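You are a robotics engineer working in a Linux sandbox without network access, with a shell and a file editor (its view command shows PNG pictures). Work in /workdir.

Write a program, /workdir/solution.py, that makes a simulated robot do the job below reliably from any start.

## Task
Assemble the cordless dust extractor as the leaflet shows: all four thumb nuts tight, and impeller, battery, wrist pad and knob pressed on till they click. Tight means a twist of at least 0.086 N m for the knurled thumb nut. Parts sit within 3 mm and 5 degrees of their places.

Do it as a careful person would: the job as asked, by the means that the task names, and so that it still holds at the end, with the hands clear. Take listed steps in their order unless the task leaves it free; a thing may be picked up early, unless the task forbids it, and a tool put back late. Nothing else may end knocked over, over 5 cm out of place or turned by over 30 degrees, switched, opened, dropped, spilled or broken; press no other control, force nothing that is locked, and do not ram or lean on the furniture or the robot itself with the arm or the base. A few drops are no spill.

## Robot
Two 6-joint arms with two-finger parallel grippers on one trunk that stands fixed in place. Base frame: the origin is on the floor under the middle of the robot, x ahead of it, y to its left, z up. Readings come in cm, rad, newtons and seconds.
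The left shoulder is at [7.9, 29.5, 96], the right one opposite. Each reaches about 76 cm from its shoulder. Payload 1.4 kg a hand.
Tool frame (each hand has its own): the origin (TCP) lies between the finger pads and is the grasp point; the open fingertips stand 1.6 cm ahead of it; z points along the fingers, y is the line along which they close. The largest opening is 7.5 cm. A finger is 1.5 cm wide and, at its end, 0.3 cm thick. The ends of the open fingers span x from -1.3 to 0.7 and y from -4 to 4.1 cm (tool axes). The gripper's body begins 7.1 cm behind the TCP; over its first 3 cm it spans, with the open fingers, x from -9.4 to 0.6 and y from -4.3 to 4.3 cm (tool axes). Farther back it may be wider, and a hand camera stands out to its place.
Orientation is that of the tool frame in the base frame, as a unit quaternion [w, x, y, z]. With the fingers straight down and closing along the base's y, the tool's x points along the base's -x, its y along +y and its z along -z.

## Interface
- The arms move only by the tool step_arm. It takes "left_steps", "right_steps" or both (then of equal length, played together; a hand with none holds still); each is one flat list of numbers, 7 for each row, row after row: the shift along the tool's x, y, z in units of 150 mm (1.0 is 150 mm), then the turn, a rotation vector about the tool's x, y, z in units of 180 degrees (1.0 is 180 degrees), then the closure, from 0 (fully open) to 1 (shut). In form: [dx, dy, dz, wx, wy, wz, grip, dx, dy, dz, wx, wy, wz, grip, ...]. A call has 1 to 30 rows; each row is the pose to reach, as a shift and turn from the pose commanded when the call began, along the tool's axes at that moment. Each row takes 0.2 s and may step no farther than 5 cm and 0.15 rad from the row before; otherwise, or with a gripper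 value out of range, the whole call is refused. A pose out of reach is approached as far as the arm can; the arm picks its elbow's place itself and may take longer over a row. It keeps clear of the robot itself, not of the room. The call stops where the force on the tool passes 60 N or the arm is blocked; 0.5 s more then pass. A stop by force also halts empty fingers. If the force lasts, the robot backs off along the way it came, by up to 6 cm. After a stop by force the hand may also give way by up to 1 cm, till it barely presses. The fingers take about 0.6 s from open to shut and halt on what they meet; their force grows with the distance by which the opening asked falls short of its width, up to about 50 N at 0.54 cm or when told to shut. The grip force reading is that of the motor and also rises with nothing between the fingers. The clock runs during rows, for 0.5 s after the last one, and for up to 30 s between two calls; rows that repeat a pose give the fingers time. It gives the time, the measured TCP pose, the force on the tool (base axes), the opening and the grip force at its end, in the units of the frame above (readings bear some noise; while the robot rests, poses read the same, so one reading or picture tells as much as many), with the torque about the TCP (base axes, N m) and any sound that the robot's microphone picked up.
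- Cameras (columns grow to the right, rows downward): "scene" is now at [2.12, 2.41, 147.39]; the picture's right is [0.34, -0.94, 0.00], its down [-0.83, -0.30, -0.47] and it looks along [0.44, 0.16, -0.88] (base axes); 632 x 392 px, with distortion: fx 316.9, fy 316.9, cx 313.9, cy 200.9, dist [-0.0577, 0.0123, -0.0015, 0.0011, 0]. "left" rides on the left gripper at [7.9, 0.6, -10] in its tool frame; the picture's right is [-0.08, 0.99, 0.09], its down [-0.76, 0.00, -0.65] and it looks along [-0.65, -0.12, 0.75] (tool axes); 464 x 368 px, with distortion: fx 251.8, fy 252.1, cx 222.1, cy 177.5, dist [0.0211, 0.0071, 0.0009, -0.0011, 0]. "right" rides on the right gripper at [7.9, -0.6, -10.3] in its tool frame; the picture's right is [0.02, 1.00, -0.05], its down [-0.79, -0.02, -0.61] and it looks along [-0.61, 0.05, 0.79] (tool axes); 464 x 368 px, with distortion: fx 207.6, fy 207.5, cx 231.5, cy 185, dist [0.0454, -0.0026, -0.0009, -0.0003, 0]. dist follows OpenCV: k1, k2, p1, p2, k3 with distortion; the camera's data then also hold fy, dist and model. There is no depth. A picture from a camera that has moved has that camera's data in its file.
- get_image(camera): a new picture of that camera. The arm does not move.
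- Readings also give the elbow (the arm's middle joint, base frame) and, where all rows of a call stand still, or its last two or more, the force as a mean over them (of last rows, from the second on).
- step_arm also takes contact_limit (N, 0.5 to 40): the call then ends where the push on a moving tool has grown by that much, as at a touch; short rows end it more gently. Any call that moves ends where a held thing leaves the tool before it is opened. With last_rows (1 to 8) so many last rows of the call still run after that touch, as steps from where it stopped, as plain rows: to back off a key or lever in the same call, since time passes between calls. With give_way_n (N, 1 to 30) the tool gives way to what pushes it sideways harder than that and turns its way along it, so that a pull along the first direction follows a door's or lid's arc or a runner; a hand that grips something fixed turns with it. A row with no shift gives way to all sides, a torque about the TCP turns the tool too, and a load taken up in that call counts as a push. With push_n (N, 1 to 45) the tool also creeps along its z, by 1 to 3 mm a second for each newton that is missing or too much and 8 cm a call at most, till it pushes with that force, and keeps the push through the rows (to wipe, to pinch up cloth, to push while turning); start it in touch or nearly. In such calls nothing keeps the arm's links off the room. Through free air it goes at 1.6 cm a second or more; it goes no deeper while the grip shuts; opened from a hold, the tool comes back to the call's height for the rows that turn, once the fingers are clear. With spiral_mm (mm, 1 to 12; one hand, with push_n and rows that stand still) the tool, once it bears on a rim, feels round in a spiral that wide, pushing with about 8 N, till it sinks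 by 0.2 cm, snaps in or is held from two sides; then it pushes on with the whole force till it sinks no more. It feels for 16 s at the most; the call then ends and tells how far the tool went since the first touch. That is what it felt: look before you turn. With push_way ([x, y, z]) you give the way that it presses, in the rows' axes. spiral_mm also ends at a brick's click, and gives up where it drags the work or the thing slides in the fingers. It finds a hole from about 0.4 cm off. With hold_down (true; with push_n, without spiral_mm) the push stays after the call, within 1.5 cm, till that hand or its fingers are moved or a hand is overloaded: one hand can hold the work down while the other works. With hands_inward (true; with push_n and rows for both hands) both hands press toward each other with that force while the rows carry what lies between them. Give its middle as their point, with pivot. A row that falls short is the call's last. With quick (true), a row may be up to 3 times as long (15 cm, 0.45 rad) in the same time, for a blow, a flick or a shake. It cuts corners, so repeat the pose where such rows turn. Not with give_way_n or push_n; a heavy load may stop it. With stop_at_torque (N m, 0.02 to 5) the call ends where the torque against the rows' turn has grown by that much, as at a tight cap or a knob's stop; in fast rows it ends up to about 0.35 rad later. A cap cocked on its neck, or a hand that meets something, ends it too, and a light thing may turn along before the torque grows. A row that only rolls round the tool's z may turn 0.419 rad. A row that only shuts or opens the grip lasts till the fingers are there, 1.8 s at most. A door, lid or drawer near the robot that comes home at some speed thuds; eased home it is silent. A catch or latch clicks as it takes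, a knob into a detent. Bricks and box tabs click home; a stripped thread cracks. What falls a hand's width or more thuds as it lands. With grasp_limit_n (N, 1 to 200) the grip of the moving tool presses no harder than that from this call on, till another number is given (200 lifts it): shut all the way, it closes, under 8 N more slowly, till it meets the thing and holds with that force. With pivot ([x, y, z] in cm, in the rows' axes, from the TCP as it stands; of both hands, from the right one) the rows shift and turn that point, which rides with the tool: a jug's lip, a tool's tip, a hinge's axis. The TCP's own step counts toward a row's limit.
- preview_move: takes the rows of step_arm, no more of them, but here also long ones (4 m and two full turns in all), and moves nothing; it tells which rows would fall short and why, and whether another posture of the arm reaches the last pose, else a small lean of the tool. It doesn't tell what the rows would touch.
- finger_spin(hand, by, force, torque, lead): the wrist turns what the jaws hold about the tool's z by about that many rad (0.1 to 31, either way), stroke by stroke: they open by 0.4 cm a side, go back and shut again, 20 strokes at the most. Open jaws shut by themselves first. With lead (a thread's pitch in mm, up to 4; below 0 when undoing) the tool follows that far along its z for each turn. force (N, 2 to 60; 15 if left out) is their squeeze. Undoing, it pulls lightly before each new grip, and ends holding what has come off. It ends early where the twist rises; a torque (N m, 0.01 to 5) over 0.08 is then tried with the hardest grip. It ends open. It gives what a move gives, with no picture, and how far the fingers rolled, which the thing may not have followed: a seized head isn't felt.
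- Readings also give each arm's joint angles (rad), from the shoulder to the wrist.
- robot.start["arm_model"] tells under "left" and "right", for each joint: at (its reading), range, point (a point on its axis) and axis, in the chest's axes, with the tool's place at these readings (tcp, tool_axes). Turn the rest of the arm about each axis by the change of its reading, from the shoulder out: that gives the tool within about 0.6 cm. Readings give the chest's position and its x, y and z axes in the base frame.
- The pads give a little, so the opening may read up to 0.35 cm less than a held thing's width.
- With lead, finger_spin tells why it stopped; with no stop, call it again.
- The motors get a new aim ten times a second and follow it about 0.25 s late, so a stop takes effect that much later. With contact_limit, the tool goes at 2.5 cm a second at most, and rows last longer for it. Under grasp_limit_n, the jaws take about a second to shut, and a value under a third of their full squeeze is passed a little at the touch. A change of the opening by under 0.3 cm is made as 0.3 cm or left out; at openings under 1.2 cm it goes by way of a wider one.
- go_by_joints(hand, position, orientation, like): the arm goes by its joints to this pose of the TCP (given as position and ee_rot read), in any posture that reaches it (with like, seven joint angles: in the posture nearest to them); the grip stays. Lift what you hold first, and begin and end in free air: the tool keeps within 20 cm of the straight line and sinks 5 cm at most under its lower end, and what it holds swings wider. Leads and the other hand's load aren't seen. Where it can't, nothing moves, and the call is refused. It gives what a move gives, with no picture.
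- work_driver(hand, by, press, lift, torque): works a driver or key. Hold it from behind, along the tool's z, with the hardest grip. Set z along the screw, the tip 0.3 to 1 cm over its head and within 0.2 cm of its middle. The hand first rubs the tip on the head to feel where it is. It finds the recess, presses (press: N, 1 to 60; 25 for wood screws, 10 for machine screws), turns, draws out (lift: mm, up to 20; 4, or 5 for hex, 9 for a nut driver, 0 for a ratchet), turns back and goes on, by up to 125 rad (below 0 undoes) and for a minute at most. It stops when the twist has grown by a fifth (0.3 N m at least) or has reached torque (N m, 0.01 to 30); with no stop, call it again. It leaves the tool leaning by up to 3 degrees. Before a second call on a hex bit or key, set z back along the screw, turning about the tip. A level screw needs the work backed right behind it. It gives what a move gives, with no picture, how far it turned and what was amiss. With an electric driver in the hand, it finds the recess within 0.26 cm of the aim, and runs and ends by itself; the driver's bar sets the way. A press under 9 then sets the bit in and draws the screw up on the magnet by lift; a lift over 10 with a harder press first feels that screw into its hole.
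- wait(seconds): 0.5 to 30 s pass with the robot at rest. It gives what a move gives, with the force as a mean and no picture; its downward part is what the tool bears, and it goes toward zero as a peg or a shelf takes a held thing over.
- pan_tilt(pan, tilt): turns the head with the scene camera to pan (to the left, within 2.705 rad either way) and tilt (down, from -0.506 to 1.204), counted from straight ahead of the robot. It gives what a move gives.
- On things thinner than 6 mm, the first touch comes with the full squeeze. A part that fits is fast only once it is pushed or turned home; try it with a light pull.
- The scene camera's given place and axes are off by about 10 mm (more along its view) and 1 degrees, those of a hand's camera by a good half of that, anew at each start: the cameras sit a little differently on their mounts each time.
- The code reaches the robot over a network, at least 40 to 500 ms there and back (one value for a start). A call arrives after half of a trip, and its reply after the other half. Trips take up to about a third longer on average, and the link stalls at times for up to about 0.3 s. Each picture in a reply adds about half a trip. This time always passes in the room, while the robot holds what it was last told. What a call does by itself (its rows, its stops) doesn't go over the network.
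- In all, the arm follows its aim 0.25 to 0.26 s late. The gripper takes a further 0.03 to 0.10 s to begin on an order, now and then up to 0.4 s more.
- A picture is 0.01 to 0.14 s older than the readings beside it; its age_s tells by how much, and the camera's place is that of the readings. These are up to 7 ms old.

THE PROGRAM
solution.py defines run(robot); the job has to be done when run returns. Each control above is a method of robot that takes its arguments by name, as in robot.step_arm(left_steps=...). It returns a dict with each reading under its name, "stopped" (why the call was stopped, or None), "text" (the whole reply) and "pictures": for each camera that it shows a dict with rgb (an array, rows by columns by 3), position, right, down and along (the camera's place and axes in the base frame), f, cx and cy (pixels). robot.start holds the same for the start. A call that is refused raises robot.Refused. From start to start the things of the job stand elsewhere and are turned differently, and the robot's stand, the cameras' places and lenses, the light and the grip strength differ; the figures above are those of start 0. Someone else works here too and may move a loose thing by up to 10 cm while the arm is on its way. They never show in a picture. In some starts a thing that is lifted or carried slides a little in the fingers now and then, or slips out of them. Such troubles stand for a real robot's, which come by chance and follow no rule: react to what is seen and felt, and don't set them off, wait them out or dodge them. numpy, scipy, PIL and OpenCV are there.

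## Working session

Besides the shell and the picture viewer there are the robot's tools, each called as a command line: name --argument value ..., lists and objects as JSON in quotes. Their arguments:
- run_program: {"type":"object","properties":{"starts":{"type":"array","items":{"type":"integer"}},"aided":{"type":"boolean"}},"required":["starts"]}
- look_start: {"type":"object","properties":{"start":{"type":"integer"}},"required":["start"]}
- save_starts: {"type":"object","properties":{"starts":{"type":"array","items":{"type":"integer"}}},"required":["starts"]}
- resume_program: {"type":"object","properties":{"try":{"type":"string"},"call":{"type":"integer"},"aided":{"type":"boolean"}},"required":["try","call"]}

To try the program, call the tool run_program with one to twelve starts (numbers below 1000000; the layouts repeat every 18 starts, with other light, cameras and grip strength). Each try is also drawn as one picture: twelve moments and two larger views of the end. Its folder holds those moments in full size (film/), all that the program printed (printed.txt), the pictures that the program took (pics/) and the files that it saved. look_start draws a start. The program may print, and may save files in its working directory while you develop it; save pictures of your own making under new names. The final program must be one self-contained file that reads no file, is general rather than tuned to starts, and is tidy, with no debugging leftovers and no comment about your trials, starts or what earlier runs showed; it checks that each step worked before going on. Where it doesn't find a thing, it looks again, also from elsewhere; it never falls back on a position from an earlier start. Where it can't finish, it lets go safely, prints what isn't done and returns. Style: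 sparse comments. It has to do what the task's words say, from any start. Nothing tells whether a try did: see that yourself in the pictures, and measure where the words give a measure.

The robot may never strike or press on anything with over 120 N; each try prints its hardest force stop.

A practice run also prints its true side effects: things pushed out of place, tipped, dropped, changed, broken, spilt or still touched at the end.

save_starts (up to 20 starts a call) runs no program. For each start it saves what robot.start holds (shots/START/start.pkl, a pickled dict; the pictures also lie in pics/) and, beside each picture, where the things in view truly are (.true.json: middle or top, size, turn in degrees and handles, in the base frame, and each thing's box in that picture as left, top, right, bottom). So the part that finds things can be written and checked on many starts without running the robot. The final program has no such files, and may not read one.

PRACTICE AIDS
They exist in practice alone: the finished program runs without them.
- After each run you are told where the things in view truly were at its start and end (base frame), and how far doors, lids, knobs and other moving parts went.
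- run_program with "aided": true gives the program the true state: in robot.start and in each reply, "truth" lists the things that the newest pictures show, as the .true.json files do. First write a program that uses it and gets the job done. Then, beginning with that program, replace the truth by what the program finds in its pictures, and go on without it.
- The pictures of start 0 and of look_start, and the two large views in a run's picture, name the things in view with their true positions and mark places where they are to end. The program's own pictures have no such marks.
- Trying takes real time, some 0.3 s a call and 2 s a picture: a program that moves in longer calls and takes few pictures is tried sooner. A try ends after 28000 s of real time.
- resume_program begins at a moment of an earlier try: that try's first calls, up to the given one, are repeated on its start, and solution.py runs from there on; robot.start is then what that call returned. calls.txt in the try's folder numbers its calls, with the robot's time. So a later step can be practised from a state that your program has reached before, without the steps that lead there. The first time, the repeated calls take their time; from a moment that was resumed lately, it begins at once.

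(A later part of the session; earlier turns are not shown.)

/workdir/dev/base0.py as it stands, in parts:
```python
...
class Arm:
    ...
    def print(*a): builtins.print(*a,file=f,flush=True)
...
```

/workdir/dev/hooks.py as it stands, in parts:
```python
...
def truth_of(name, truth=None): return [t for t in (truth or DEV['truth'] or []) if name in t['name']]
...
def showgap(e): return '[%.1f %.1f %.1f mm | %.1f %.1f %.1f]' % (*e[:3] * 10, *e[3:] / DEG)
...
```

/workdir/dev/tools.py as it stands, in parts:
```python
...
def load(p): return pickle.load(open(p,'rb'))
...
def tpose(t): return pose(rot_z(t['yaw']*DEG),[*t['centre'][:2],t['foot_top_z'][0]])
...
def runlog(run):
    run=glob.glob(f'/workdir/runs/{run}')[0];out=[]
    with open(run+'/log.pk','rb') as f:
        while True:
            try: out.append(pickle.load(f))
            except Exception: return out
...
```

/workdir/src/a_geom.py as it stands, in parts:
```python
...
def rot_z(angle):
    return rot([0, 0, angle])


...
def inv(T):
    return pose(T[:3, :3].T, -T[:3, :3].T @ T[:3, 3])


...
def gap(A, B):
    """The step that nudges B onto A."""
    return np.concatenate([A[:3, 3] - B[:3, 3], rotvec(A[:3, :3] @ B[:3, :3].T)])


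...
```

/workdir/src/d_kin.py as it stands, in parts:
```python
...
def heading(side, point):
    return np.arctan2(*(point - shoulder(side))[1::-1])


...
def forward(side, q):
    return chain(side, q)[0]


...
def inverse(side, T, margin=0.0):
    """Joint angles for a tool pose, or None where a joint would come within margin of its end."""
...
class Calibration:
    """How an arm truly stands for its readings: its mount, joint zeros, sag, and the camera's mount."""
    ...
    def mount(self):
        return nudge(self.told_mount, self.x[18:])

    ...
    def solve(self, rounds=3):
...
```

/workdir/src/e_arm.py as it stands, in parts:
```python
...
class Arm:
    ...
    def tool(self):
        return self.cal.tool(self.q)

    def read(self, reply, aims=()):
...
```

```bash
cd /workdir && ps aux --sort=-%cpu | head -5 | cut -c1-150; tail -3 runs/035_start109/out.txt; ls runs/035_start109 runs/035_start112; for s in 111 119 123; do echo == $s; W=200 dev/lg 035_start$s 0 120 "cal |^ *[0-9.]+ \[|shelf" | head -20; done
```

```text
USER       PID %CPU %MEM    VSZ   RSS TTY      STAT START   TIME COMMAND
root         1  0.4  0.3  67636 15196 ?        S<Ll 02:28   5:40 /process_api --firecracker-init --addr 0.0.0.0:2024 --max-ws-buffer-size 32768 --bloc
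root        51  0.2  0.0      0     0 ?        S    02:28   3:41 [kswapd0]
root     15135  0.2  0.0      0     0 ?        I    21:01   0:19 [kdamond.0]
  81.7 STEP 0 damper real 1912
  81.7 PICK stud right (53.66 -2.90 74.09 | 0.0 0.0 y79.4) pitch 25.0 0.0
  81.7 travel left (25.91 47.94 97.65 | 4.7 3.2 y34.4) short 0.0 ends 6.43 13.88
runs/035_start109:
cp_s00.pkl
log.pk
out.txt
pics
printed.txt
solution.py

runs/035_start112:
log.pk
out.txt
pics
printed.txt
solution.py
== 111
 23.2 cal 1 (0.89, 365, '[22.2 15.4 0.3 | 2.1 -4.7 -0.7]')
 25.9 cal 2 (0.94, 390, '[2.5 0.6 0.5 | 0 -0.1 -0.0]')
 28.8 cal 3 (0.92, 425, '[-17.1 3.5 1.4 | 0.4 0.4 0.1]')
 32.9 cal 4 (0.9, 441, '[-7.6 3.9 -1.5 | 0.1 0.4 0.3]')
 36.3 cal 5 (0.91, 472, '[-3.1 1.3 -1.5 | 0.1 -0.1 -0.0]')
 39.0 cal 6 (0.87, 439, '[7.8 -5.7 1.2 | -0.3 -0.5 -0.0]')
 39.0 [ 1.17 0.05 -1.97] [ -6.22 -17.49 -6.02 -6.02 -3.15 -87.14 193.46 -16.88 -19.42 0. 1.46 -1.86 2.26 14.24 5.02] [-0.06 0.55 -0.46] [-3.16 -1.24 -3.83]
 39.0 shelf 0.33 [-2.8 0 0 | 0 0 0.5]
 54.0 cal 10 (0.99, 542, '[-15.0 10.3 -20.5 | 1.0 3.9 0.2]')
 56.3 cal 11 (0.98, 470, '[7.6 5.6 -4.2 | 0 0.4 0.8]')
 59.6 cal 12 (0.96, 519, '[3.2 2.1 -0.9 | 0 0 0.3]')
 63.6 cal 13 (0.95, 443, '[1.1 2.6 -1.0 | 0.3 0.3 -0.2]')
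 67.1 cal 14 (0.97, 499, '[0.8 1.1 -0.5 | 0.4 0.3 0.1]')
 70.1 cal 15 (0.99, 508, '[0.1 1.1 -0.4 | 0 0.1 0.2]')
 70.1 [-1.54 -0.17 1.93] [ 1.12 -11.52 -5.3 5.3 1.81 4.09 -76.89 21.46 -17.08 0. 1.58 0.55 6.98 15.35 4.97] [ 0.08 -0.23 -0.79] [ 2.1 -5.27 -4.91]
 70.1 shelf 0.41 [0.9 0 0 | 0 0 -1.1]
== 119
 23.4 cal 1 (1.0, 569, '[-4.4 -15.8 -8.2 | -3.6 1.7 2.2]')
 26.0 cal 2 (0.99, 519, '[0 1.0 -0.2 | 0.3 0 -0.2]')
 28.9 cal 3 (1.0, 509, '[0.2 0.2 -1.0 | 0.3 0.1 -0.1]')
 32.9 cal 4 (0.99, 500, '[-0.7 0.3 -0.6 | 0.2 0.2 -0.0]')
 36.3 cal 5 (0.99, 444, '[-0.8 0.7 -0.3 | 0.2 0.3 0.2]')
 39.2 cal 6 (1.0, 518, '[-0.6 -0.1 0.4 | 0 0.2 0.1]')
 41.5 cal 7 (0.98, 541, '[-0.1 -0.3 0.3 | -0.1 0.1 -0.1]')
 41.5 [-1.14 0.04 0.58] [ -3.73 -15.28 -7.68 -7.68 -2.86 -0.93 -55.4 -31.43 19.52 0. 1.21 0.47 8.94 14.44 5.03] [0.05 0.37 0.33] [-3.21 -2.09 2.66]
 41.5 shelf 0.02 [-2.3 0 0 | 0 0 0.3]
 55.3 cal 11 (0.88, 505, '[-5.4 3.8 -8.8 | 1.4 0.2 -0.5]')
 58.0 cal 12 (0.88, 488, '[1.0 0.3 -0.1 | 0 -0.1 0.0]')
 60.9 cal 13 (0.78, 378, '[-0.1 -0.1 -0.2 | -0.1 -0.2 0.1]')
 64.8 cal 14 (0.86, 480, '[0.4 -0.2 -0.2 | -0.2 -0.2 0.3]')
 68.3 cal 15 (0.82, 423, '[0.2 0.2 0.3 | -0.1 -0.1 -0.2]')
 71.2 cal 16 (0.94, 533, '[-0.1 -0.4 -0.1 | -0.1 0.2 -0.1]')
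 73.5 cal 17 (0.93, 524, '[0.1 -0.5 -0.3 | 0 -0.1 0.0]')
 73.5 [0.23 0.26 0.69] [ 1.85 -10.65 2.61 -2.61 0.68 -5.84 -7.35 -19.21 3.76 0. 0.9 0.39 9.22 15.55 4.94] [-0.19 0.13 0.7 ] [-1.7 -1.46 -0.73]
 73.5 shelf 1.0 [9.6 -0.1 0 | 0 0.0 -0.4]
== 123
 25.6 cal 1 (0.97, 525, '[-10.9 -17.3 3.2 | 0 1.2 -3.8]')
 28.4 cal 2 (1.0, 564, '[0.9 0.8 -0.4 | 0 -0.3 0.1]')
 31.4 cal 3 (1.0, 510, '[0.6 0.6 1.1 | 0 0 -0.0]')
 35.4 cal 4 (0.99, 548, '[1.0 -0.2 -0.1 | 0.3 0 -0.5]')
 38.9 cal 5 (0.98, 499, '[0.6 0.6 -0.3 | 0.4 0 -0.0]')
 41.9 cal 6 (0.98, 522, '[0.2 0.6 0.2 | 0.1 0 0.2]')
 44.2 cal 7 (0.97, 535, '[-0.1 0.2 0.5 | 0 0.0 0.0]')
 44.2 [ 0.65 1.3 -0.61] [ -7.29 -16.16 1.09 1.09 -0.55 0.67 -8.14 -5.88 -61.1 0. 0.78 0.49 8.22 16.21 4.92] [ 0.84 -0.11 0.37] [-1.68 6.6 -4.79]
 44.2 shelf 0.47 [7.9 -0.2 0 | 0 0.0 -1.0]
 58.0 cal 11 (0.92, 534, '[-10.5 -14.8 3.1 | -1.8 1.2 1.3]')
 60.6 cal 12 (0.97, 551, '[-0.1 0.9 -0.4 | 0.5 0.1 0.2]')
 63.8 cal 13 (0.88, 492, '[0.4 0.6 0.8 | 0.2 0 0.1]')
 67.8 cal 14 (0.9, 456, '[0.6 -0.4 0 | -0.1 -0.3 -0.1]')
 71.4 cal 15 (0.87, 457, '[0 -1.3 1.2 | -0.2 0 -0.4]')
 74.3 cal 16 (0.96, 545, '[-0.3 -0.6 0.3 | -0.2 0.2 0.1]')
 76.7 cal 17 (0.94, 548, '[0.0 0.5 0.1 | -0.1 0.1 0.2]')
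 76.7 [ 0.53 0.63 -0.53] [ 0.27 -10.69 0.68 -0.68 -1.05 2.91 0.61 24.97 -33.52 0. 0.61 0.51 8.79 13.61 4.85] [ 0.33 -0. 0.18] [-5.57 -1.69 -5.53]
 76.7 shelf 0.47 [8.3 -0.2 0 | 0 0.0 -1.0]
```

```bash
cd /workdir && cat src/d_kin.py | sed -n 60,145p
```

```text
    """The joint angles of a reply, made finer by its tool pose."""
    q = np.delete(np.asarray(reply[hand + "_joint angles"], float), 2)
    told = pose(from_quaternion(reply[hand + "_ee_rot"]), reply[hand + "_position"])
    weight = np.repeat([1 / 0.012, 1 / 0.0007], 3)
    A = np.vstack([jacobian(side, q) * weight[:, None], np.eye(6) / 0.00033])
    return q + np.linalg.lstsq(A, np.r_[gap(told, forward(side, q)) * weight, np.zeros(6)], rcond=None)[0]


class Calibration:
    """How an arm truly stands for its readings: its mount, joint zeros, sag, and the camera's mount."""

    USUAL = np.r_[0, 0, 0, 0, -0.01, 0, np.zeros(6), 0, 0.0012, 0.0005, 0.008, 0.015, 0.005, np.zeros(6)]
    SPREAD = np.r_[1.3, 1.3, 1.3, 0.007, 0.009, 0.015, 0.015, 0.02, 0.015, 0.04, 0.035, 0.04,
                   1e-4, 0.001, 0.001, 0.004, 0.01, 0.005, [0.6] * 3, [0.008] * 3]
    UNSTEADY = np.array([1.5, 0.9, 0.8, 1.5, 1.8, 1.8]) * 1e-3

    def __init__(self, side, mount):
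        self.side, self.told_mount = side, mount
        self.x, self.cov = self.USUAL.copy(), np.diag(self.SPREAD ** 2)
        self.sightings, self.finger_fits = [], []

    @property
    def mount(self):
        return nudge(self.told_mount, self.x[18:])

    @property
    def base(self):
        return nudge(shift(*shoulder(self.side)), self.x[:6]) @ shift(*-shoulder(self.side))

    def weight(self, q):
        """The torque of the arm's own weight about each joint (N m)."""
        T, points, axes = chain(self.side, q)
        middles = np.vstack([(points[1:5] + points[2:]) / 2, apply(T, [-4, 0, -11])])
        masses = np.triu(np.tile([1.47, 0.98, 0.47, 0.4, 0.7], (6, 1)), -1)
        lever = masses @ middles - masses.sum(1)[:, None] * points
        return 0.0981 * (lever[:, 0] * axes[:, 1] - lever[:, 1] * axes[:, 0])

    def tool(self, q):
        return self.base @ forward(self.side, q + self.x[6:12] + self.x[12:18] * self.weight(q))

    def joints(self, T, margin=0.0, rounds=2):
        """The readings at which the tool truly has the pose T, or None."""
        true = inverse(self.side, inv(self.base) @ T, -0.11)
        if true is None:
            return None
        q = true - self.x[6:12]
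        for _ in range(rounds):
            q = true - self.x[6:12] - self.x[12:18] * self.weight(q)
        return q if (q > JOINT_LOW + margin).all() and (q < JOINT_HIGH - margin).all() else None

    def effect(self, q, point):
        """How a thing that the camera sees at point seems to move with each parameter."""
        def about(origin):
            return np.block([[np.eye(3), np.cross(point - origin, np.eye(3))], [np.zeros((3, 3)), np.eye(3)]])
        T, J = self.tool(q), jacobian(self.side, q, point)
        camera = about((T @ self.mount)[:3, 3]) @ np.kron(np.eye(2), T[:3, :3])
        return np.hstack([about(shoulder(self.side)), J, J * self.weight(q), camera])

    def wobble(self, q, point):
        J = jacobian(self.side, q, point) * self.UNSTEADY
        return J @ J.T + np.diag([0.02 ** 2] * 3 + [0.001 ** 2] * 3)

    def add(self, q, view, fit, known):
        """Notes that a thing whose pose is known was seen as fit."""
        cov = np.linalg.inv(fit.info / 4 + spread(3, 3, 20, 20)) + self.wobble(q, known[:3, 3])
        self.sightings.append((q, inv(view.T) @ fit.T, np.linalg.inv(cov), known))

    def solve(self, rounds=3):
        for step in range(rounds):
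            H = np.diag(self.SPREAD ** -2.0)
            g = H @ (self.USUAL - self.x)
            for q, seen, info, known in self.sightings:
                T = self.tool(q) @ self.mount @ seen
                A, miss = self.effect(q, T[:3, 3]), gap(known, T)
                trust = 1 / (1 + miss @ info @ miss / 30) if step else 1
                H += trust * A.T @ info @ A
                g += trust * A.T @ info @ miss
            for seen, info in self.finger_fits:
                T, A = self.mount @ seen, np.eye(6)
                A[:3, 3:] = np.cross(T[:3, 3] - self.mount[:3, 3], np.eye(3))
                H[18:, 18:] += A.T @ info @ A
                g[18:] += A.T @ info @ gap(np.eye(4), T)
            self.cov = np.linalg.inv(H)
            self.x = self.x + self.cov @ g
```

```bash
cd /workdir && dev/track 035_start111 chassis 0 120 0.1 | head; echo; dev/track 035_start119 chassis 1200 1530 0.5 | head -20; echo; dev/track 035_start110 chassis 850 1250 0.4 | head -20
```

```text
(no output)
```

```bash
cd /workdir && cat > dev/tr <<'E'
#!/usr/bin/env python3
# tr RUN NAME FROM TO [tol] : changes of the true pose
import sys; A=sys.argv[1:]; exec(open('/workdir/dev/tools.py').read())
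last=[]; tol=float(A[4]) if len(A)>4 else .3
for d in runlog(A[0]):
    if d['kind']=='view' and d['truth'] and float(A[2])<=d['clock']<=float(A[3]):
        for t in truth_of(A[1],d['truth']):
            k=np.r_[t['centre'],t['tilt']/10,t['yaw']/10*(t['size'][0]>3)]
            if not any(abs(k-o).max()<tol for o in last[-(1 if t['size'][0]>3 else 12):]):
                last.append(k); print('%.0f'%d['clock'],d['n'],d['hand'],d['tag'],t['centre'],'y',t['yaw'],'t',t['tilt'])
E
chmod +x dev/tr; dev/tr 035_start111 chassis 0 120 0.1 | head -5; echo; dev/tr 035_start119 chassis 1200 1530 0.5 | head -20; echo; dev/tr 035_start110 chassis 850 1250 0.4 | head -20
```

```text
6 0 scene  [56.6, -4.5, 78.1] y 79.0 t 0

1206 136 right tighten [40.1, -1.0, 78.8] y -84.0 t 0
1278 146 left put thumb nut [39.3, -0.5, 78.9] y -79.0 t 1
1292 147 scene put thumb nut [43.2, 19.0, 79.0] y -47.0 t 2
1525 167 left pick thumb nut [45.0, 18.7, 79.0] y -43.0 t 2

857 99 right tighten [50.5, 0.0, 78.3] y -51.0 t 0
1005 117 right tighten [50.7, 1.8, 78.3] y -62.0 t 0
1059 120 left tighten [50.8, -0.1, 78.3] y -49.0 t 0
1156 125 left tighten [51.2, -1.1, 78.3] y -41.0 t 0
1195 126 scene tighten [52.4, -2.9, 78.3] y -44.0 t 0
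```

```bash
cd /workdir && dev/multi 035 111:1,2,3,4,5,6 size=464 cols=3; cat > /tmp/q.py <<'E'
exec(open('/workdir/dev/tools.py').read())
for d in runlog('035_start111'):
    if d['clock']<40 and d['kind']=='reply': print(d['clock'],d['hand'],d['q'],((d['aim']-d['motor'])*1e3).round(),d['r'][d['hand']+'_joint angles'][2],d['r']['stopped'])
    if d['clock']<40 and d['kind']=='view' and 'creep' in d: print('   view',d['n'],showgap(d['creep']),d['pic'].get('age_s'))
E
python3 /tmp/q.py; head -12 runs/035_start111/out.txt | cut -c1-150
```

```text
3.2 left [-0.71  0.05  1.76  1.21  1.58 -0.12] [-10. -21.  15. -13.   2. -12.] 0.0 None
5.9 right [-0.72  0.05  1.76  1.21  1.58 -0.12] [ -7. -23.  18. -15.   6. -13.] 0.0 None
19.0 right [-0.72  0.05  1.76  1.21  1.58 -0.12] [-2. -0. -2.  0.  0. -2.] 0.0 None
23.2 right [0.47 1.04 0.65 1.29 1.56 0.01] [11. 21. -7.  6. -7. 15.] 0.0 None
   view 1 [-0.2 0.5 -0.0 mm | -0.0 0.0 -0.1] 0.035
25.9 right [0.53 1.09 0.55 1.26 1.69 0.68] [ 11.  29. -21.  -6.  12.  19.] 0.0 None
   view 2 [0.1 0.3 0.2 mm | 0.1 0.0 -0.2] 0.038
28.8 right [0.6  0.69 1.36 0.64 1.81 1.46] [  8. -36.  17. -23.  13.  17.] 0.0 None
   view 3 [0.5 0.1 -0.1 mm | 0.1 -0.1 -0.1] 0.037
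32.9 right [0.47 0.55 1.55 0.51 1.57 0.02] [-10. -37.  20. -20. -14. -18.] 0.0 None
   view 4 [-0.0 0.3 0.1 mm | 0.1 -0.0 0.1] 0.039
36.3 right [ 0.36  0.66  1.4   0.62  1.35 -1.4 ] [-10.  21. -13.   9. -14. -20.] 0.0 None
   view 5 [-0.4 0.0 -0.1 mm | -0.0 0.1 0.0] 0.02
39.0 right [ 0.42  1.12  0.49  1.28  1.47 -0.64] [  8.  29. -22.  21.   7.  16.] 0.0 None
   view 6 [-0.3 0.1 0.3 mm | 0.1 0.1 -0.1] 0.033
   5.9   large 0 chassis (np.float64(0.98), 557, '(56.57 -4.74 76.17 | -0.2 -0.0 y78.7)')
   5.9   large 0 impeller (np.float64(0.99), 154, '(38.34 12.60 76.15 | -0.0 -0.1 y-1.7)')
   5.9   large 0 fan frame (np.float64(0.92), 313, '(54.00 17.69 76.10 | -0.0 0.1 y37.8)')
   5.9   large 0 wrist pad (np.float64(1.0), 222, '(45.87 -36.35 76.15 | -0.2 0.1 y91.4)')
   5.9   large 0 hood (np.float64(0.83), 344, '(60.83 33.79 76.15 | 0.7 6.1 y36.6)')
   5.9   large 0 filter (np.float64(0.97), 362, '(57.30 -20.15 76.16 | 0.5 -0.3 y76.6)')
   5.9   large 0 grille (np.float64(0.84), 311, '(57.22 -36.85 76.12 | 1.7 -0.6 y69.4)')
   5.9   large 0 battery (np.float64(0.92), 180, '(43.12 27.93 76.17 | -0.1 -0.0 y35.6)')
  19.0 travel right (50.16 -7.52 88.15 | 8.9 4.4 y26.5) short 0.0 ends 12.7 5.28
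  23.2 cal 1 (0.89, 365, '[22.2 15.4 0.3 mm | 2.1 -4.7 -0.7]')
  23.2 travel right (49.65 -3.98 88.15 | 9.8 -1.5 y-8.5) short 0.0 ends 5.78 4.48
  25.9 cal 2 (0.94, 390, '[2.5 0.6 0.5 mm | 0.0 -0.1 -0.0]')
```

View /workdir/v/a.png

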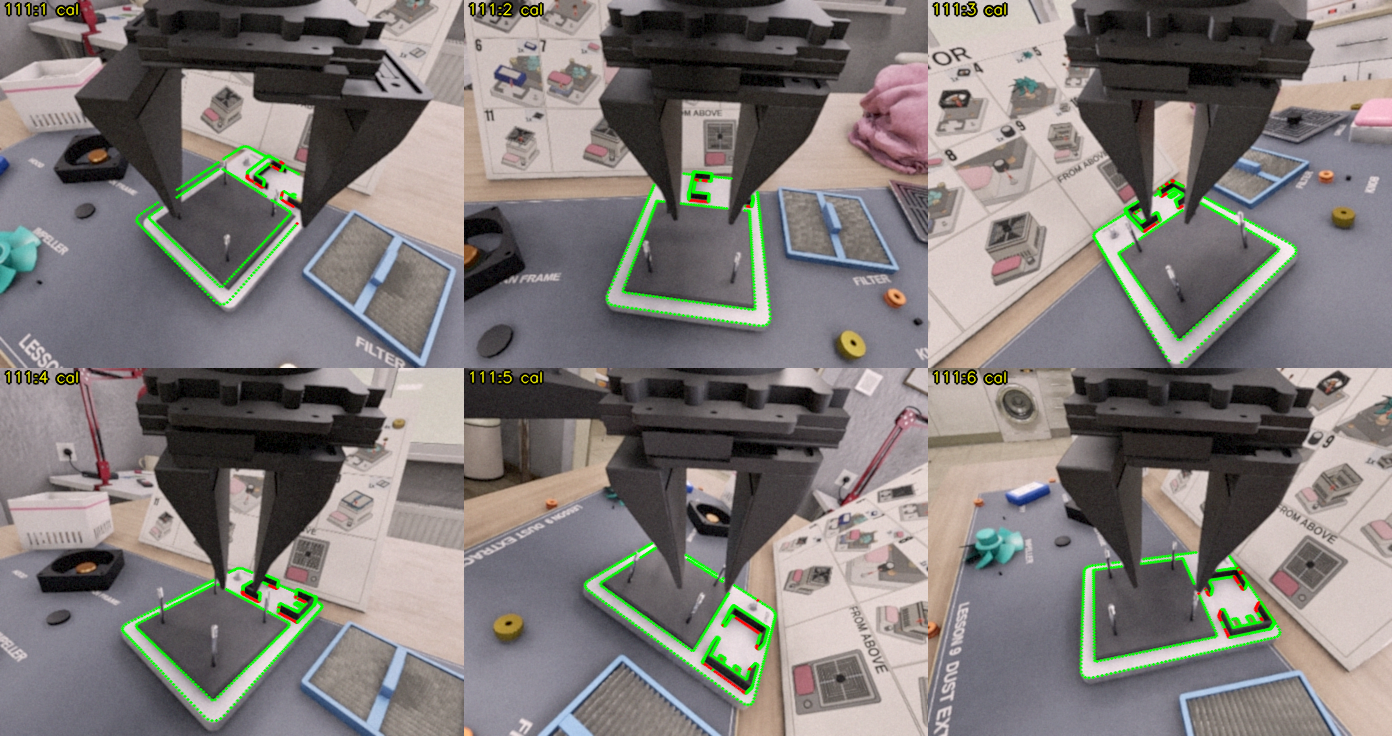

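```bash
cd /workdir && cat > dev/calstat.py <<'E'
exec(open('/workdir/dev/tools.py').read())
out=[]
for p in sorted(glob.glob('/workdir/runs/0[123]*/cp_s00.pkl')):
    run=p.split('/')[3]
    try:
        with open(f'/workdir/runs/{run}/log.pk','rb') as f:
            for _ in range(12):
                d=pickle.load(f)
                if d['kind']=='view': break
        c=truth_of('chassis',d['truth']); cp=load(p)
        if not d['truth'] or not c: continue
    except Exception as e: continue
    for u,cal,h in cp['arms']:
        if len(cal['x'])==24: out.append((run,u['hand'],cal,tpose(c[0])))
pickle.dump(out,open('/workdir/dev/calstat.pkl','wb')); print(len(out))
E
python3 dev/calstat.py; cat > /tmp/q.py <<'E'
exec(open('/workdir/dev/tools.py').read())
D=load('/workdir/dev/calstat.pkl')
def fit(cal,C,SP):
    c=Calibration(cal['side'],cal['told_mount']); c.SPREAD=SP
    c.sightings=[(q,s,i,C) for q,s,i,k in cal['sightings']]; c.finger_fits=cal['finger_fits']; c.solve(1);c.solve(1);c.solve(3)
    chi=sum((m:=gap(C,c.tool(q)@c.mount@s))@i@m for q,s,i,_ in c.sightings); pr=(((c.x-c.USUAL)/SP)**2).sum()
    return c,chi,chi+pr+2*np.log(SP).sum()-np.linalg.slogdet(c.cov)[1]
A=Calibration.SPREAD.copy()
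B=A.copy(); B[:3]=.1; B[3:6]=.007,.009,.006; B[6:12]=.03,.03,.04,.08,.06,.05
Cc=B.copy(); Cc[:3]=1.3
R=[]
for run,h,cal,C in D:
    r=[fit(cal,C,S) for S in (A,B,Cc)]; R.append([x[1:] for x in r])
    if run>'034_start8': print(run,h[0],[round(x[1]) for x in r],[round(x[2]) for x in r],'B',(r[1][0].x[6:12]*1e3).round(),'C',r[2][0].x[:3].round(1),(r[2][0].x[6:12]*1e3).round())
R=np.array(R); print(np.median(R,0),R.mean(0))
E
python3 /tmp/q.py
```

```text
94
034_start83 l [32, 34, 32] [116, 114, 121] B [ -3. -11.   2. -10. -18.   4.] C [-0.3  0.1  0.1] [ -4.   3.  -6. -11. -18.   3.]
034_start83 r [31, 71, 31] [126, 176, 129] B [  4. -53.  49. -69. -32.  42.] C [-1.8  0.2 -0. ] [-24.  -6.   6. -59. -34.  14.]
034_start86 l [182, 247, 170] [281, 371, 266] B [  -2.  -92.   75. -113.  -61.   -8.] C [-2.2 -0.1  0.9] [ -25.   -2.   12. -114.  -65.  -30.]
034_start86 r [32, 36, 32] [115, 117, 120] B [  7.  -9.   9. -13.   3. -10.] C [-0.6  0.3 -0.2] [ -5.  -5.  -0.  -9.   1. -21.]
034_start90 l [50, 55, 50] [139, 152, 144] B [-10. -17.  19. -24. -30.  18.] C [-0.5  0.2 -0.3] [-12.  -8.   2. -17. -31.  16.]
034_start90 r [43, 49, 42] [132, 136, 135] B [ -1.  25. -24.  31.  19.  26.] C [-0.   0.8 -0.6] [-14.  -4. -15.  43.  18.  13.]
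034_start94 l [9, 41, 8] [100, 153, 104] B [-15.  50. -27.  52.  16. -18.] C [ 1.5 -0.4  0.1] [-0. -3. 20. 36. 17. -4.]
034_start94 r [6, 15, 6] [99, 107, 103] B [  1. -34.  29. -46. -28.  38.] C [-0.8 -0.2  0.2] [-10.  -2.   7. -44. -28.  26.]
034_start99 l [49, 77, 48] [145, 171, 148] B [ 26. -35.  29. -55.  44.  -1.] C [-1.3 -0.6  0.2] [ -2.  -5.  10. -56.  43. -29.]
034_start99 r [34, 35, 34] [127, 123, 132] B [ -9.   0.   7.  -6. -14.  28.] C [ 0.2 -0.1 -0.3] [ -5.  -8.   5.  -1. -14.  31.]
035_start109 l [16, 17, 16] [96, 95, 101] B [ 12.   3.  -8.  -2.  32. -10.] C [-0.3 -0.5 -0.2] [  2.  -5.  -6.   2.  31. -21.]
035_start109 r [6, 12, 6] [95, 99, 98] B [ 15.  20. -17.  13.  40. -62.] C [ 0.4  0.6 -0.3] [  7.  -8.  -0.  18.  40. -70.]
035_start110 l [23, 58, 22] [107, 147, 109] B [ 25. -31.  32. -61.  43.   0.] C [-1.2 -0.1 -0.6] [ 13.  -7. -26. -29.  39. -12.]
035_start110 r [4, 6, 4] [94, 94, 97] B [ -7.  20. -13.  29.  13.  93.] C [ 0.4  0.3 -0.5] [-9. -6. -2. 38. 13. 92.]
035_start111 l [116, 127, 107] [201, 216, 194] B [ 24. -54.  79. -89.  25.   1.] C [-1.7 -0.   1.5] [  8.   9.  13. -93.  22. -15.]
035_start111 r [205, 253, 177] [352, 357, 282] B [ -15.   93. -127.  146.  -15.  -30.] C [ 1.   0.3 -3.1] [ -13.    9. -123.  205.  -18.  -26.]
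035_start115 l [20, 23, 20] [104, 104, 108] B [ 8. -4. -2. -1. 31. 32.] C [-0.  -0.3  0.2] [ 3. -4.  6. -6. 31. 27.]
035_start115 r [14, 23, 14] [104, 119, 109] B [-11.  36. -27.  40.  -1.  16.] C [ 1.  -0.1 -0.4] [-0. -6. -3. 46.  1. 27.]
035_start119 l [8, 9, 8] [94, 92, 100] B [ -4. -10.   1.  -7. -19.   3.] C [-0.2  0.2  0.1] [ -3.   3.  -8.  -7. -19.   4.]
035_start119 r [7, 37, 7] [97, 136, 100] B [  5. -52.  49. -70. -29.  42.] C [-1.6 -0.   0. ] [-17.  -2.   1. -58. -32.  19.]
035_start121 l [33, 43, 32] [123, 142, 128] B [ -6.  18. -13.  30.  14. -13.] C [ 0.6 -0.4 -0.5] [ -6. -13.  -8.  43.  14. -12.]
035_start121 r [38, 71, 37] [133, 187, 135] B [  3. -62.  44. -57. -54.  50.] C [-1.5 -0.7  0.5] [-14.  -1.   2. -61. -57.  34.]
035_start123 l [11, 11, 11] [96, 93, 101] B [ 10.   9.  -4.   0.  25. -34.] C [ 0.2 -0.1 -0.1] [ 10.  -3.   4.   1.  25. -33.]
035_start123 r [12, 16, 12] [104, 103, 109] B [  3.   4.   1. -11.  -5. -49.] C [-0.3  0.6 -0.2] [ -9.  -3.   1.  -7.  -6. -61.]
[[ 18.81 106.09]
 [ 30.74 118.92]
 [ 18.7  110.05]] [[ 29.74 119.59]
 [ 43.43 135.96]
 [ 28.65 121.83]]
```

```bash
cd /workdir && sed -n 1,40p src/d_kin.py; cat > /tmp/q.py <<'E'
exec(open('/workdir/dev/tools.py').read())
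D=load('/workdir/dev/calstat.pkl')
for run,h,cal,C in D:
    if (run,h) in (('035_start111','right'),('035_start111','left'),('034_start86','left')):
        c=Calibration(cal['side'],cal['told_mount']); c.finger_fits=cal['finger_fits']; c.solve()
        print(run,h,c.x[18:21])
        for q,s,i,k in cal['sightings']:
            T=C@inv(s)@inv(c.mount); F=forward(c.side,q); e=gap(T,F); R=rot_z(heading(c.side,F[:3,3])).T
            print('  ',q.round(2),'pos',(R@e[:3]*10).round(1),'rot',(R@e[3:]*1e3).round(),'dq',((inverse(c.side,T,-.5)-q)*1e3).round() if inverse(c.side,T,-.5) is not None else None)
E
python3 /tmp/q.py
```

```text
# ---------------------------------------------------------------- kinematics

JOINT_LOW = np.array([-2.583, -1.536, 0.36, -1.536, 0.035, -2.059])
JOINT_HIGH = np.array([3.019, 2.059, 3.054, 1.536, 3.107, 2.059])
JOINT_SQUARE = np.array([0, 0, 1, 1, 1, 0]) * np.pi / 2
LINKS = np.array([[2, 0, 0], [0, 0, 26.4], [24.5, 0, 6], [0, 0, -7.4], [0, 0, 0], [-4.4, 0, -16.63]])
FINGERS_DOWN = np.diag([-1.0, 1.0, -1.0])


def shoulder(side):
    return np.array([6.0, 30.0 * side, 96.0])


def heading(side, point):
    return np.arctan2(*(point - shoulder(side))[1::-1])


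def chain(side, q):
    """The tool's pose, and a point on and the direction of each joint's axis. side is 1 for the left arm."""
    own_axes = np.array([[0, 0, -side], [0, 1, 0], [0, 1, 0], [0, 1, 0], [side, 0, 0], [0, 0, side]], float)
    R, p, points, axes = np.eye(3), shoulder(side), [], []
    for axis, angle, link in zip(own_axes, q - JOINT_SQUARE, LINKS):
        points.append(p)
        axes.append(R @ axis)
        R = R @ rot(axis * angle)
        p = p + R @ link
    return pose(R @ FINGERS_DOWN, p), np.array(points), np.array(axes)


def forward(side, q):
    return chain(side, q)[0]


def jacobian(side, q, point=None):
    T, points, axes = chain(side, q)
    return np.c_[np.cross(axes, (T[:3, 3] if point is None else point) - points), axes].T


def inverse(side, T, margin=0.0):
    """Joint angles for a tool pose, or None where a joint would come within margin of its end."""
034_start86 left [-0.22 -0.21  0.  ]
   [ 0.5   0.96  0.83  1.35  1.56 -0.04] pos [ 8.7 -6.4 -4.6] rot [-60. -91.  -5.] dq [  -7.  -81.  155. -165.  -61.   -9.]
   [ 0.44  0.83  1.11  1.18  1.51 -0.71] pos [ 3.  -8.9 -0.4] rot [-63. -94. -10.] dq [  -2.  -95.  158. -159.  -60.   -8.]
   [ 0.39  0.59  1.57  0.72  1.38 -1.46] pos [ 2.5 -8.9 10.4] rot [ -55. -101.  -25.] dq [  -3.  -82.  115. -134.  -59.  -10.]
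   [ 0.48  0.4   1.84  0.56  1.6  -0.05] pos [  2.6 -11.    9.1] rot [-50. -93. -19.] dq [   6.  -75.   86. -105.  -49.    6.]
   [0.69 0.43 1.86 0.61 1.86 1.45] pos [  3.4 -15.1   9.1] rot [-56. -86.  -7.] dq [ 15. -62.  74. -93. -50.  25.]
   [0.58 0.7  1.35 1.06 1.74 0.64] pos [  2.6 -12.2   1.8] rot [-60. -90.  -8.] dq [   5.  -80.  120. -130.  -59.    2.]
   [ 0.5   0.85  1.07  1.23  1.63 -0.04] pos [ 3.7 -9.4 -2.2] rot [-65. -92. -12.] dq [  -2.  -91.  155. -158.  -63.  -11.]
035_start111 left [ 0.08 -0.24 -0.82]
   [0.62 1.02 0.6  1.16 1.55 0.03] pos [ 4.8 -1.3  0.8] rot [ 32. -50.  -2.] dq [  13.  -67.  133. -116.   34.   -2.]
   [ 0.48  0.89  1.03  0.83  1.28 -0.47] pos [ 1.3 -7.9  5.1] rot [ 37. -58. -15.] dq [  27.  -64.  107. -100.   37.   -3.]
   [ 0.51  0.99  0.84  0.99  1.33 -1.38] pos [ 0.7 -8.4  5.8] rot [ 31. -57. -16.] dq [  25.  -77.  137. -116.   33.   -2.]
   [0.57 0.94 0.93 0.89 1.54 0.  ] pos [ 1.7 -9.8  4.4] rot [ 35. -54. -10.] dq [  30.  -63.  109. -100.   40.    4.]
   [0.64 0.97 0.88 0.96 1.74 1.37] pos [  0.7 -10.5   4.4] rot [ 35. -53. -15.] dq [  30.  -69.  124. -108.   37.    2.]
   [0.67 0.89 1.03 0.82 1.79 0.47] pos [  1.6 -10.9   5.4] rot [ 33. -53. -16.] dq [ 32. -53.  91. -89.  39.  -0.]
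035_start111 right [-0.04  0.59 -0.46]
   [0.47 1.04 0.65 1.29 1.56 0.01] pos [-16.3  -4.1  -5.6] rot [  1. 101.  18.] dq [  -8.   83. -131.  150.   -3.  -26.]
   [0.53 1.09 0.55 1.26 1.69 0.68] pos [-19.8  -3.1  -9.3] rot [  3. 103.  18.] dq [ -7.  53. -70. 117.  -5. -25.]
   [0.6  0.69 1.36 0.64 1.81 1.46] pos [ -6.9 -14.5 -17. ] rot [-11. 103.  16.] dq [-29.  76. -98. 114.  -6. -47.]
   [0.47 0.55 1.55 0.51 1.57 0.02] pos [ -4.8 -11.4 -13.1] rot [-11.  95.  17.] dq [-23.  74. -94. 115.  -8. -40.]
   [ 0.36  0.66  1.4   0.62  1.35 -1.4 ] pos [ -2.   -8.6 -12.9] rot [-9. 92. 18.] dq [ -18.   85. -126.  141.   -6.  -38.]
   [ 0.42  1.12  0.49  1.28  1.47 -0.64] pos [-19.6  -2.   -9.5] rot [  4. 105.  18.] dq [  -5.   83. -131.  155.   -9.  -21.]
```

```bash
cd /workdir; ls; ls dev; wc -l src/*.py; ls tries 2>/dev/null | tail -20
```

```text
dev
pics
runs
shots
snaps
solution.py
src
start0
v
base0.py
build.sh
cals.pkl
calstat.pkl
calstat.py
clicks
common.py
dry.py
dryall
e1.py
e2.py
e3.py
e4.py
e5.py
e6.py
ed.py
ev_small.py
extras.pkl
film
full.py
hooks.py
kin_check.py
layouts.pkl
lg
maps.py
multi
only.py
probe.py
relerr.py
relerr2.py
rp
shapes.py
sheet.py
sm
sub.py
tools.py
tr
track
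why.py
x1.py
   101 src/a_geom.py
   290 src/b_vision.py
   216 src/c_parts.py
   145 src/d_kin.py
   245 src/e_arm.py
   183 src/f_room.py
   318 src/g_eyes.py
   436 src/h_hands.py
   450 src/i_job.py
    14 src/z_main.py
  2398 total
```

```bash
cd /workdir; cat src/a_geom.py src/d_kin.py
```

```text
"""Assembles the cordless dust extractor. Lengths are in cm, poses are 4x4 matrices."""
import contextlib
import copy
import dataclasses
import functools
import itertools
import re

import cv2
import numpy as np
from scipy.spatial import ConvexHull

DEG = np.pi / 180
UP = np.array([0.0, 0.0, 1.0])
norm = np.linalg.norm


# ---------------------------------------------------------------- geometry

def rot(vector):
    return cv2.Rodrigues(np.asarray(vector, float))[0]


def rotvec(R):
    v = np.array([R[2, 1] - R[1, 2], R[0, 2] - R[2, 0], R[1, 0] - R[0, 1]]) / 2
    return v if v @ v < 1e-8 and np.trace(R) > 0 else cv2.Rodrigues(R)[0].ravel()


def rot_z(angle):
    return rot([0, 0, angle])


def pose(R=None, p=(0, 0, 0)):
    T = np.eye(4)
    if R is not None:
        T[:3, :3] = R
    T[:3, 3] = p
    return T


def shift(x=0.0, y=0.0, z=0.0):
    return pose(p=(x, y, z))


def spin(angle):
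    return pose(rot_z(angle))


def inv(T):
    return pose(T[:3, :3].T, -T[:3, :3].T @ T[:3, 3])


def apply(T, points):
    return np.asarray(points, float) @ T[:3, :3].T + T[:3, 3]


def nudge(T, step):
    """T shifted by step[:3] and turned about its own origin by step[3:], in the outer axes."""
    return pose(rot(step[3:]) @ T[:3, :3], T[:3, 3] + step[:3])


def gap(A, B):
    """The step that nudges B onto A."""
    return np.concatenate([A[:3, 3] - B[:3, 3], rotvec(A[:3, :3] @ B[:3, :3].T)])


def yaw_of(T):
    return np.arctan2(T[1, 0] - T[0, 1], T[0, 0] + T[1, 1])


def tilt_of(T):
    return np.arccos(np.clip(T[2, 2], -1, 1))


def wrap(angle, period=2 * np.pi):
    return (angle + period / 2) % period - period / 2


def unit(v):
    return v / (norm(v, axis=-1, keepdims=True) + 1e-12)


def off_line(point, a, b):
    return norm(np.cross(point - a, unit(b - a)))


def from_quaternion(q):
    v = np.asarray(q[1:], float)
    return rot(unit(v) * 2 * np.arctan2(norm(v), q[0]))


def to_quaternion(R):
    v = rotvec(R)
    return [float(x) for x in (np.cos(norm(v) / 2), *(unit(v) * np.sin(norm(v) / 2)))]


def spread(xy, z, tilt, yaw):
    """Information matrix of a pose from its standard deviations (cm, degrees)."""
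    return np.diag(np.array([xy, xy, z, tilt * DEG, tilt * DEG, yaw * DEG]) ** -2.0)


# ---------------------------------------------------------------- kinematics

JOINT_LOW = np.array([-2.583, -1.536, 0.36, -1.536, 0.035, -2.059])
JOINT_HIGH = np.array([3.019, 2.059, 3.054, 1.536, 3.107, 2.059])
JOINT_SQUARE = np.array([0, 0, 1, 1, 1, 0]) * np.pi / 2
LINKS = np.array([[2, 0, 0], [0, 0, 26.4], [24.5, 0, 6], [0, 0, -7.4], [0, 0, 0], [-4.4, 0, -16.63]])
FINGERS_DOWN = np.diag([-1.0, 1.0, -1.0])


def shoulder(side):
    return np.array([6.0, 30.0 * side, 96.0])


def heading(side, point):
    return np.arctan2(*(point - shoulder(side))[1::-1])


def chain(side, q):
    """The tool's pose, and a point on and the direction of each joint's axis. side is 1 for the left arm."""
    own_axes = np.array([[0, 0, -side], [0, 1, 0], [0, 1, 0], [0, 1, 0], [side, 0, 0], [0, 0, side]], float)
    R, p, points, axes = np.eye(3), shoulder(side), [], []
    for axis, angle, link in zip(own_axes, q - JOINT_SQUARE, LINKS):
        points.append(p)
        axes.append(R @ axis)
        R = R @ rot(axis * angle)
        p = p + R @ link
    return pose(R @ FINGERS_DOWN, p), np.array(points), np.array(axes)


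def forward(side, q):
    return chain(side, q)[0]


def jacobian(side, q, point=None):
    T, points, axes = chain(side, q)
    return np.c_[np.cross(axes, (T[:3, 3] if point is None else point) - points), axes].T


def inverse(side, T, margin=0.0):
    """Joint angles for a tool pose, or None where a joint would come within margin of its end."""
    M = T[:3, :3] @ FINGERS_DOWN
    wrist = T[:3, 3] - M @ LINKS[5] - shoulder(side)
    swing = np.arctan2(wrist[1], wrist[0])
    M = rot_z(-swing) @ M
    pitch, sway, roll = np.arctan2(M[0, 2], M[2, 2]), -np.arcsin(np.clip(M[1, 2], -1, 1)), np.arctan2(M[1, 0], M[1, 1])
    out = np.hypot(*wrist[:2]) - LINKS[0, 0] - LINKS[3, 2] * np.sin(pitch)
    up = wrist[2] - LINKS[3, 2] * np.cos(pitch)
    upper, fore = norm(LINKS[1]), norm(LINKS[2])
    bend = (out * out + up * up - upper ** 2 - fore ** 2) / (2 * upper * fore)
    if abs(bend) > 1:
        return None
    bend = np.arccos(bend)
    lift = np.arctan2(out, up) - np.arctan2(fore * np.sin(bend), upper + fore * np.cos(bend))
    elbow = bend + np.arctan2(LINKS[2, 2], LINKS[2, 0])
    q = np.array([-side * swing, lift, elbow, pitch - lift - elbow + np.pi, side * sway + np.pi / 2, side * roll])
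    return q if (q > JOINT_LOW + margin).all() and (q < JOINT_HIGH - margin).all() else None


def read_joints(hand, side, reply):
    """The joint angles of a reply, made finer by its tool pose."""
    q = np.delete(np.asarray(reply[hand + "_joint angles"], float), 2)
    told = pose(from_quaternion(reply[hand + "_ee_rot"]), reply[hand + "_position"])
    weight = np.repeat([1 / 0.012, 1 / 0.0007], 3)
    A = np.vstack([jacobian(side, q) * weight[:, None], np.eye(6) / 0.00033])
    return q + np.linalg.lstsq(A, np.r_[gap(told, forward(side, q)) * weight, np.zeros(6)], rcond=None)[0]


class Calibration:
    """How an arm truly stands for its readings: its mount, joint zeros, sag, and the camera's mount."""

    USUAL = np.r_[0, 0, 0, 0, -0.01, 0, np.zeros(6), 0, 0.0012, 0.0005, 0.008, 0.015, 0.005, np.zeros(6)]
    SPREAD = np.r_[1.3, 1.3, 1.3, 0.007, 0.009, 0.015, 0.015, 0.02, 0.015, 0.04, 0.035, 0.04,
                   1e-4, 0.001, 0.001, 0.004, 0.01, 0.005, [0.6] * 3, [0.008] * 3]
    UNSTEADY = np.array([1.5, 0.9, 0.8, 1.5, 1.8, 1.8]) * 1e-3

    def __init__(self, side, mount):
        self.side, self.told_mount = side, mount
        self.x, self.cov = self.USUAL.copy(), np.diag(self.SPREAD ** 2)
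        self.sightings, self.finger_fits = [], []

    @property
    def mount(self):
        return nudge(self.told_mount, self.x[18:])

    @property
    def base(self):
        return nudge(shift(*shoulder(self.side)), self.x[:6]) @ shift(*-shoulder(self.side))

    def weight(self, q):
        """The torque of the arm's own weight about each joint (N m)."""
        T, points, axes = chain(self.side, q)
        middles = np.vstack([(points[1:5] + points[2:]) / 2, apply(T, [-4, 0, -11])])
        masses = np.triu(np.tile([1.47, 0.98, 0.47, 0.4, 0.7], (6, 1)), -1)
        lever = masses @ middles - masses.sum(1)[:, None] * points
        return 0.0981 * (lever[:, 0] * axes[:, 1] - lever[:, 1] * axes[:, 0])

    def tool(self, q):
        return self.base @ forward(self.side, q + self.x[6:12] + self.x[12:18] * self.weight(q))

    def joints(self, T, margin=0.0, rounds=2):
        """The readings at which the tool truly has the pose T, or None."""
        true = inverse(self.side, inv(self.base) @ T, -0.11)
        if true is None:
            return None
        q = true - self.x[6:12]
        for _ in range(rounds):
            q = true - self.x[6:12] - self.x[12:18] * self.weight(q)
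        return q if (q > JOINT_LOW + margin).all() and (q < JOINT_HIGH - margin).all() else None

    def effect(self, q, point):
        """How a thing that the camera sees at point seems to move with each parameter."""
        def about(origin):
            return np.block([[np.eye(3), np.cross(point - origin, np.eye(3))], [np.zeros((3, 3)), np.eye(3)]])
        T, J = self.tool(q), jacobian(self.side, q, point)
        camera = about((T @ self.mount)[:3, 3]) @ np.kron(np.eye(2), T[:3, :3])
        return np.hstack([about(shoulder(self.side)), J, J * self.weight(q), camera])

    def wobble(self, q, point):
        J = jacobian(self.side, q, point) * self.UNSTEADY
        return J @ J.T + np.diag([0.02 ** 2] * 3 + [0.001 ** 2] * 3)

    def add(self, q, view, fit, known):
        """Notes that a thing whose pose is known was seen as fit."""
        cov = np.linalg.inv(fit.info / 4 + spread(3, 3, 20, 20)) + self.wobble(q, known[:3, 3])
        self.sightings.append((q, inv(view.T) @ fit.T, np.linalg.inv(cov), known))

    def solve(self, rounds=3):
        for step in range(rounds):
            H = np.diag(self.SPREAD ** -2.0)
            g = H @ (self.USUAL - self.x)
            for q, seen, info, known in self.sightings:
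                T = self.tool(q) @ self.mount @ seen
                A, miss = self.effect(q, T[:3, 3]), gap(known, T)
                trust = 1 / (1 + miss @ info @ miss / 30) if step else 1
                H += trust * A.T @ info @ A
                g += trust * A.T @ info @ miss
            for seen, info in self.finger_fits:
                T, A = self.mount @ seen, np.eye(6)
                A[:3, 3:] = np.cross(T[:3, 3] - self.mount[:3, 3], np.eye(3))
                H[18:, 18:] += A.T @ info @ A
                g[18:] += A.T @ info @ gap(np.eye(4), T)
            self.cov = np.linalg.inv(H)
            self.x = self.x + self.cov @ g
```

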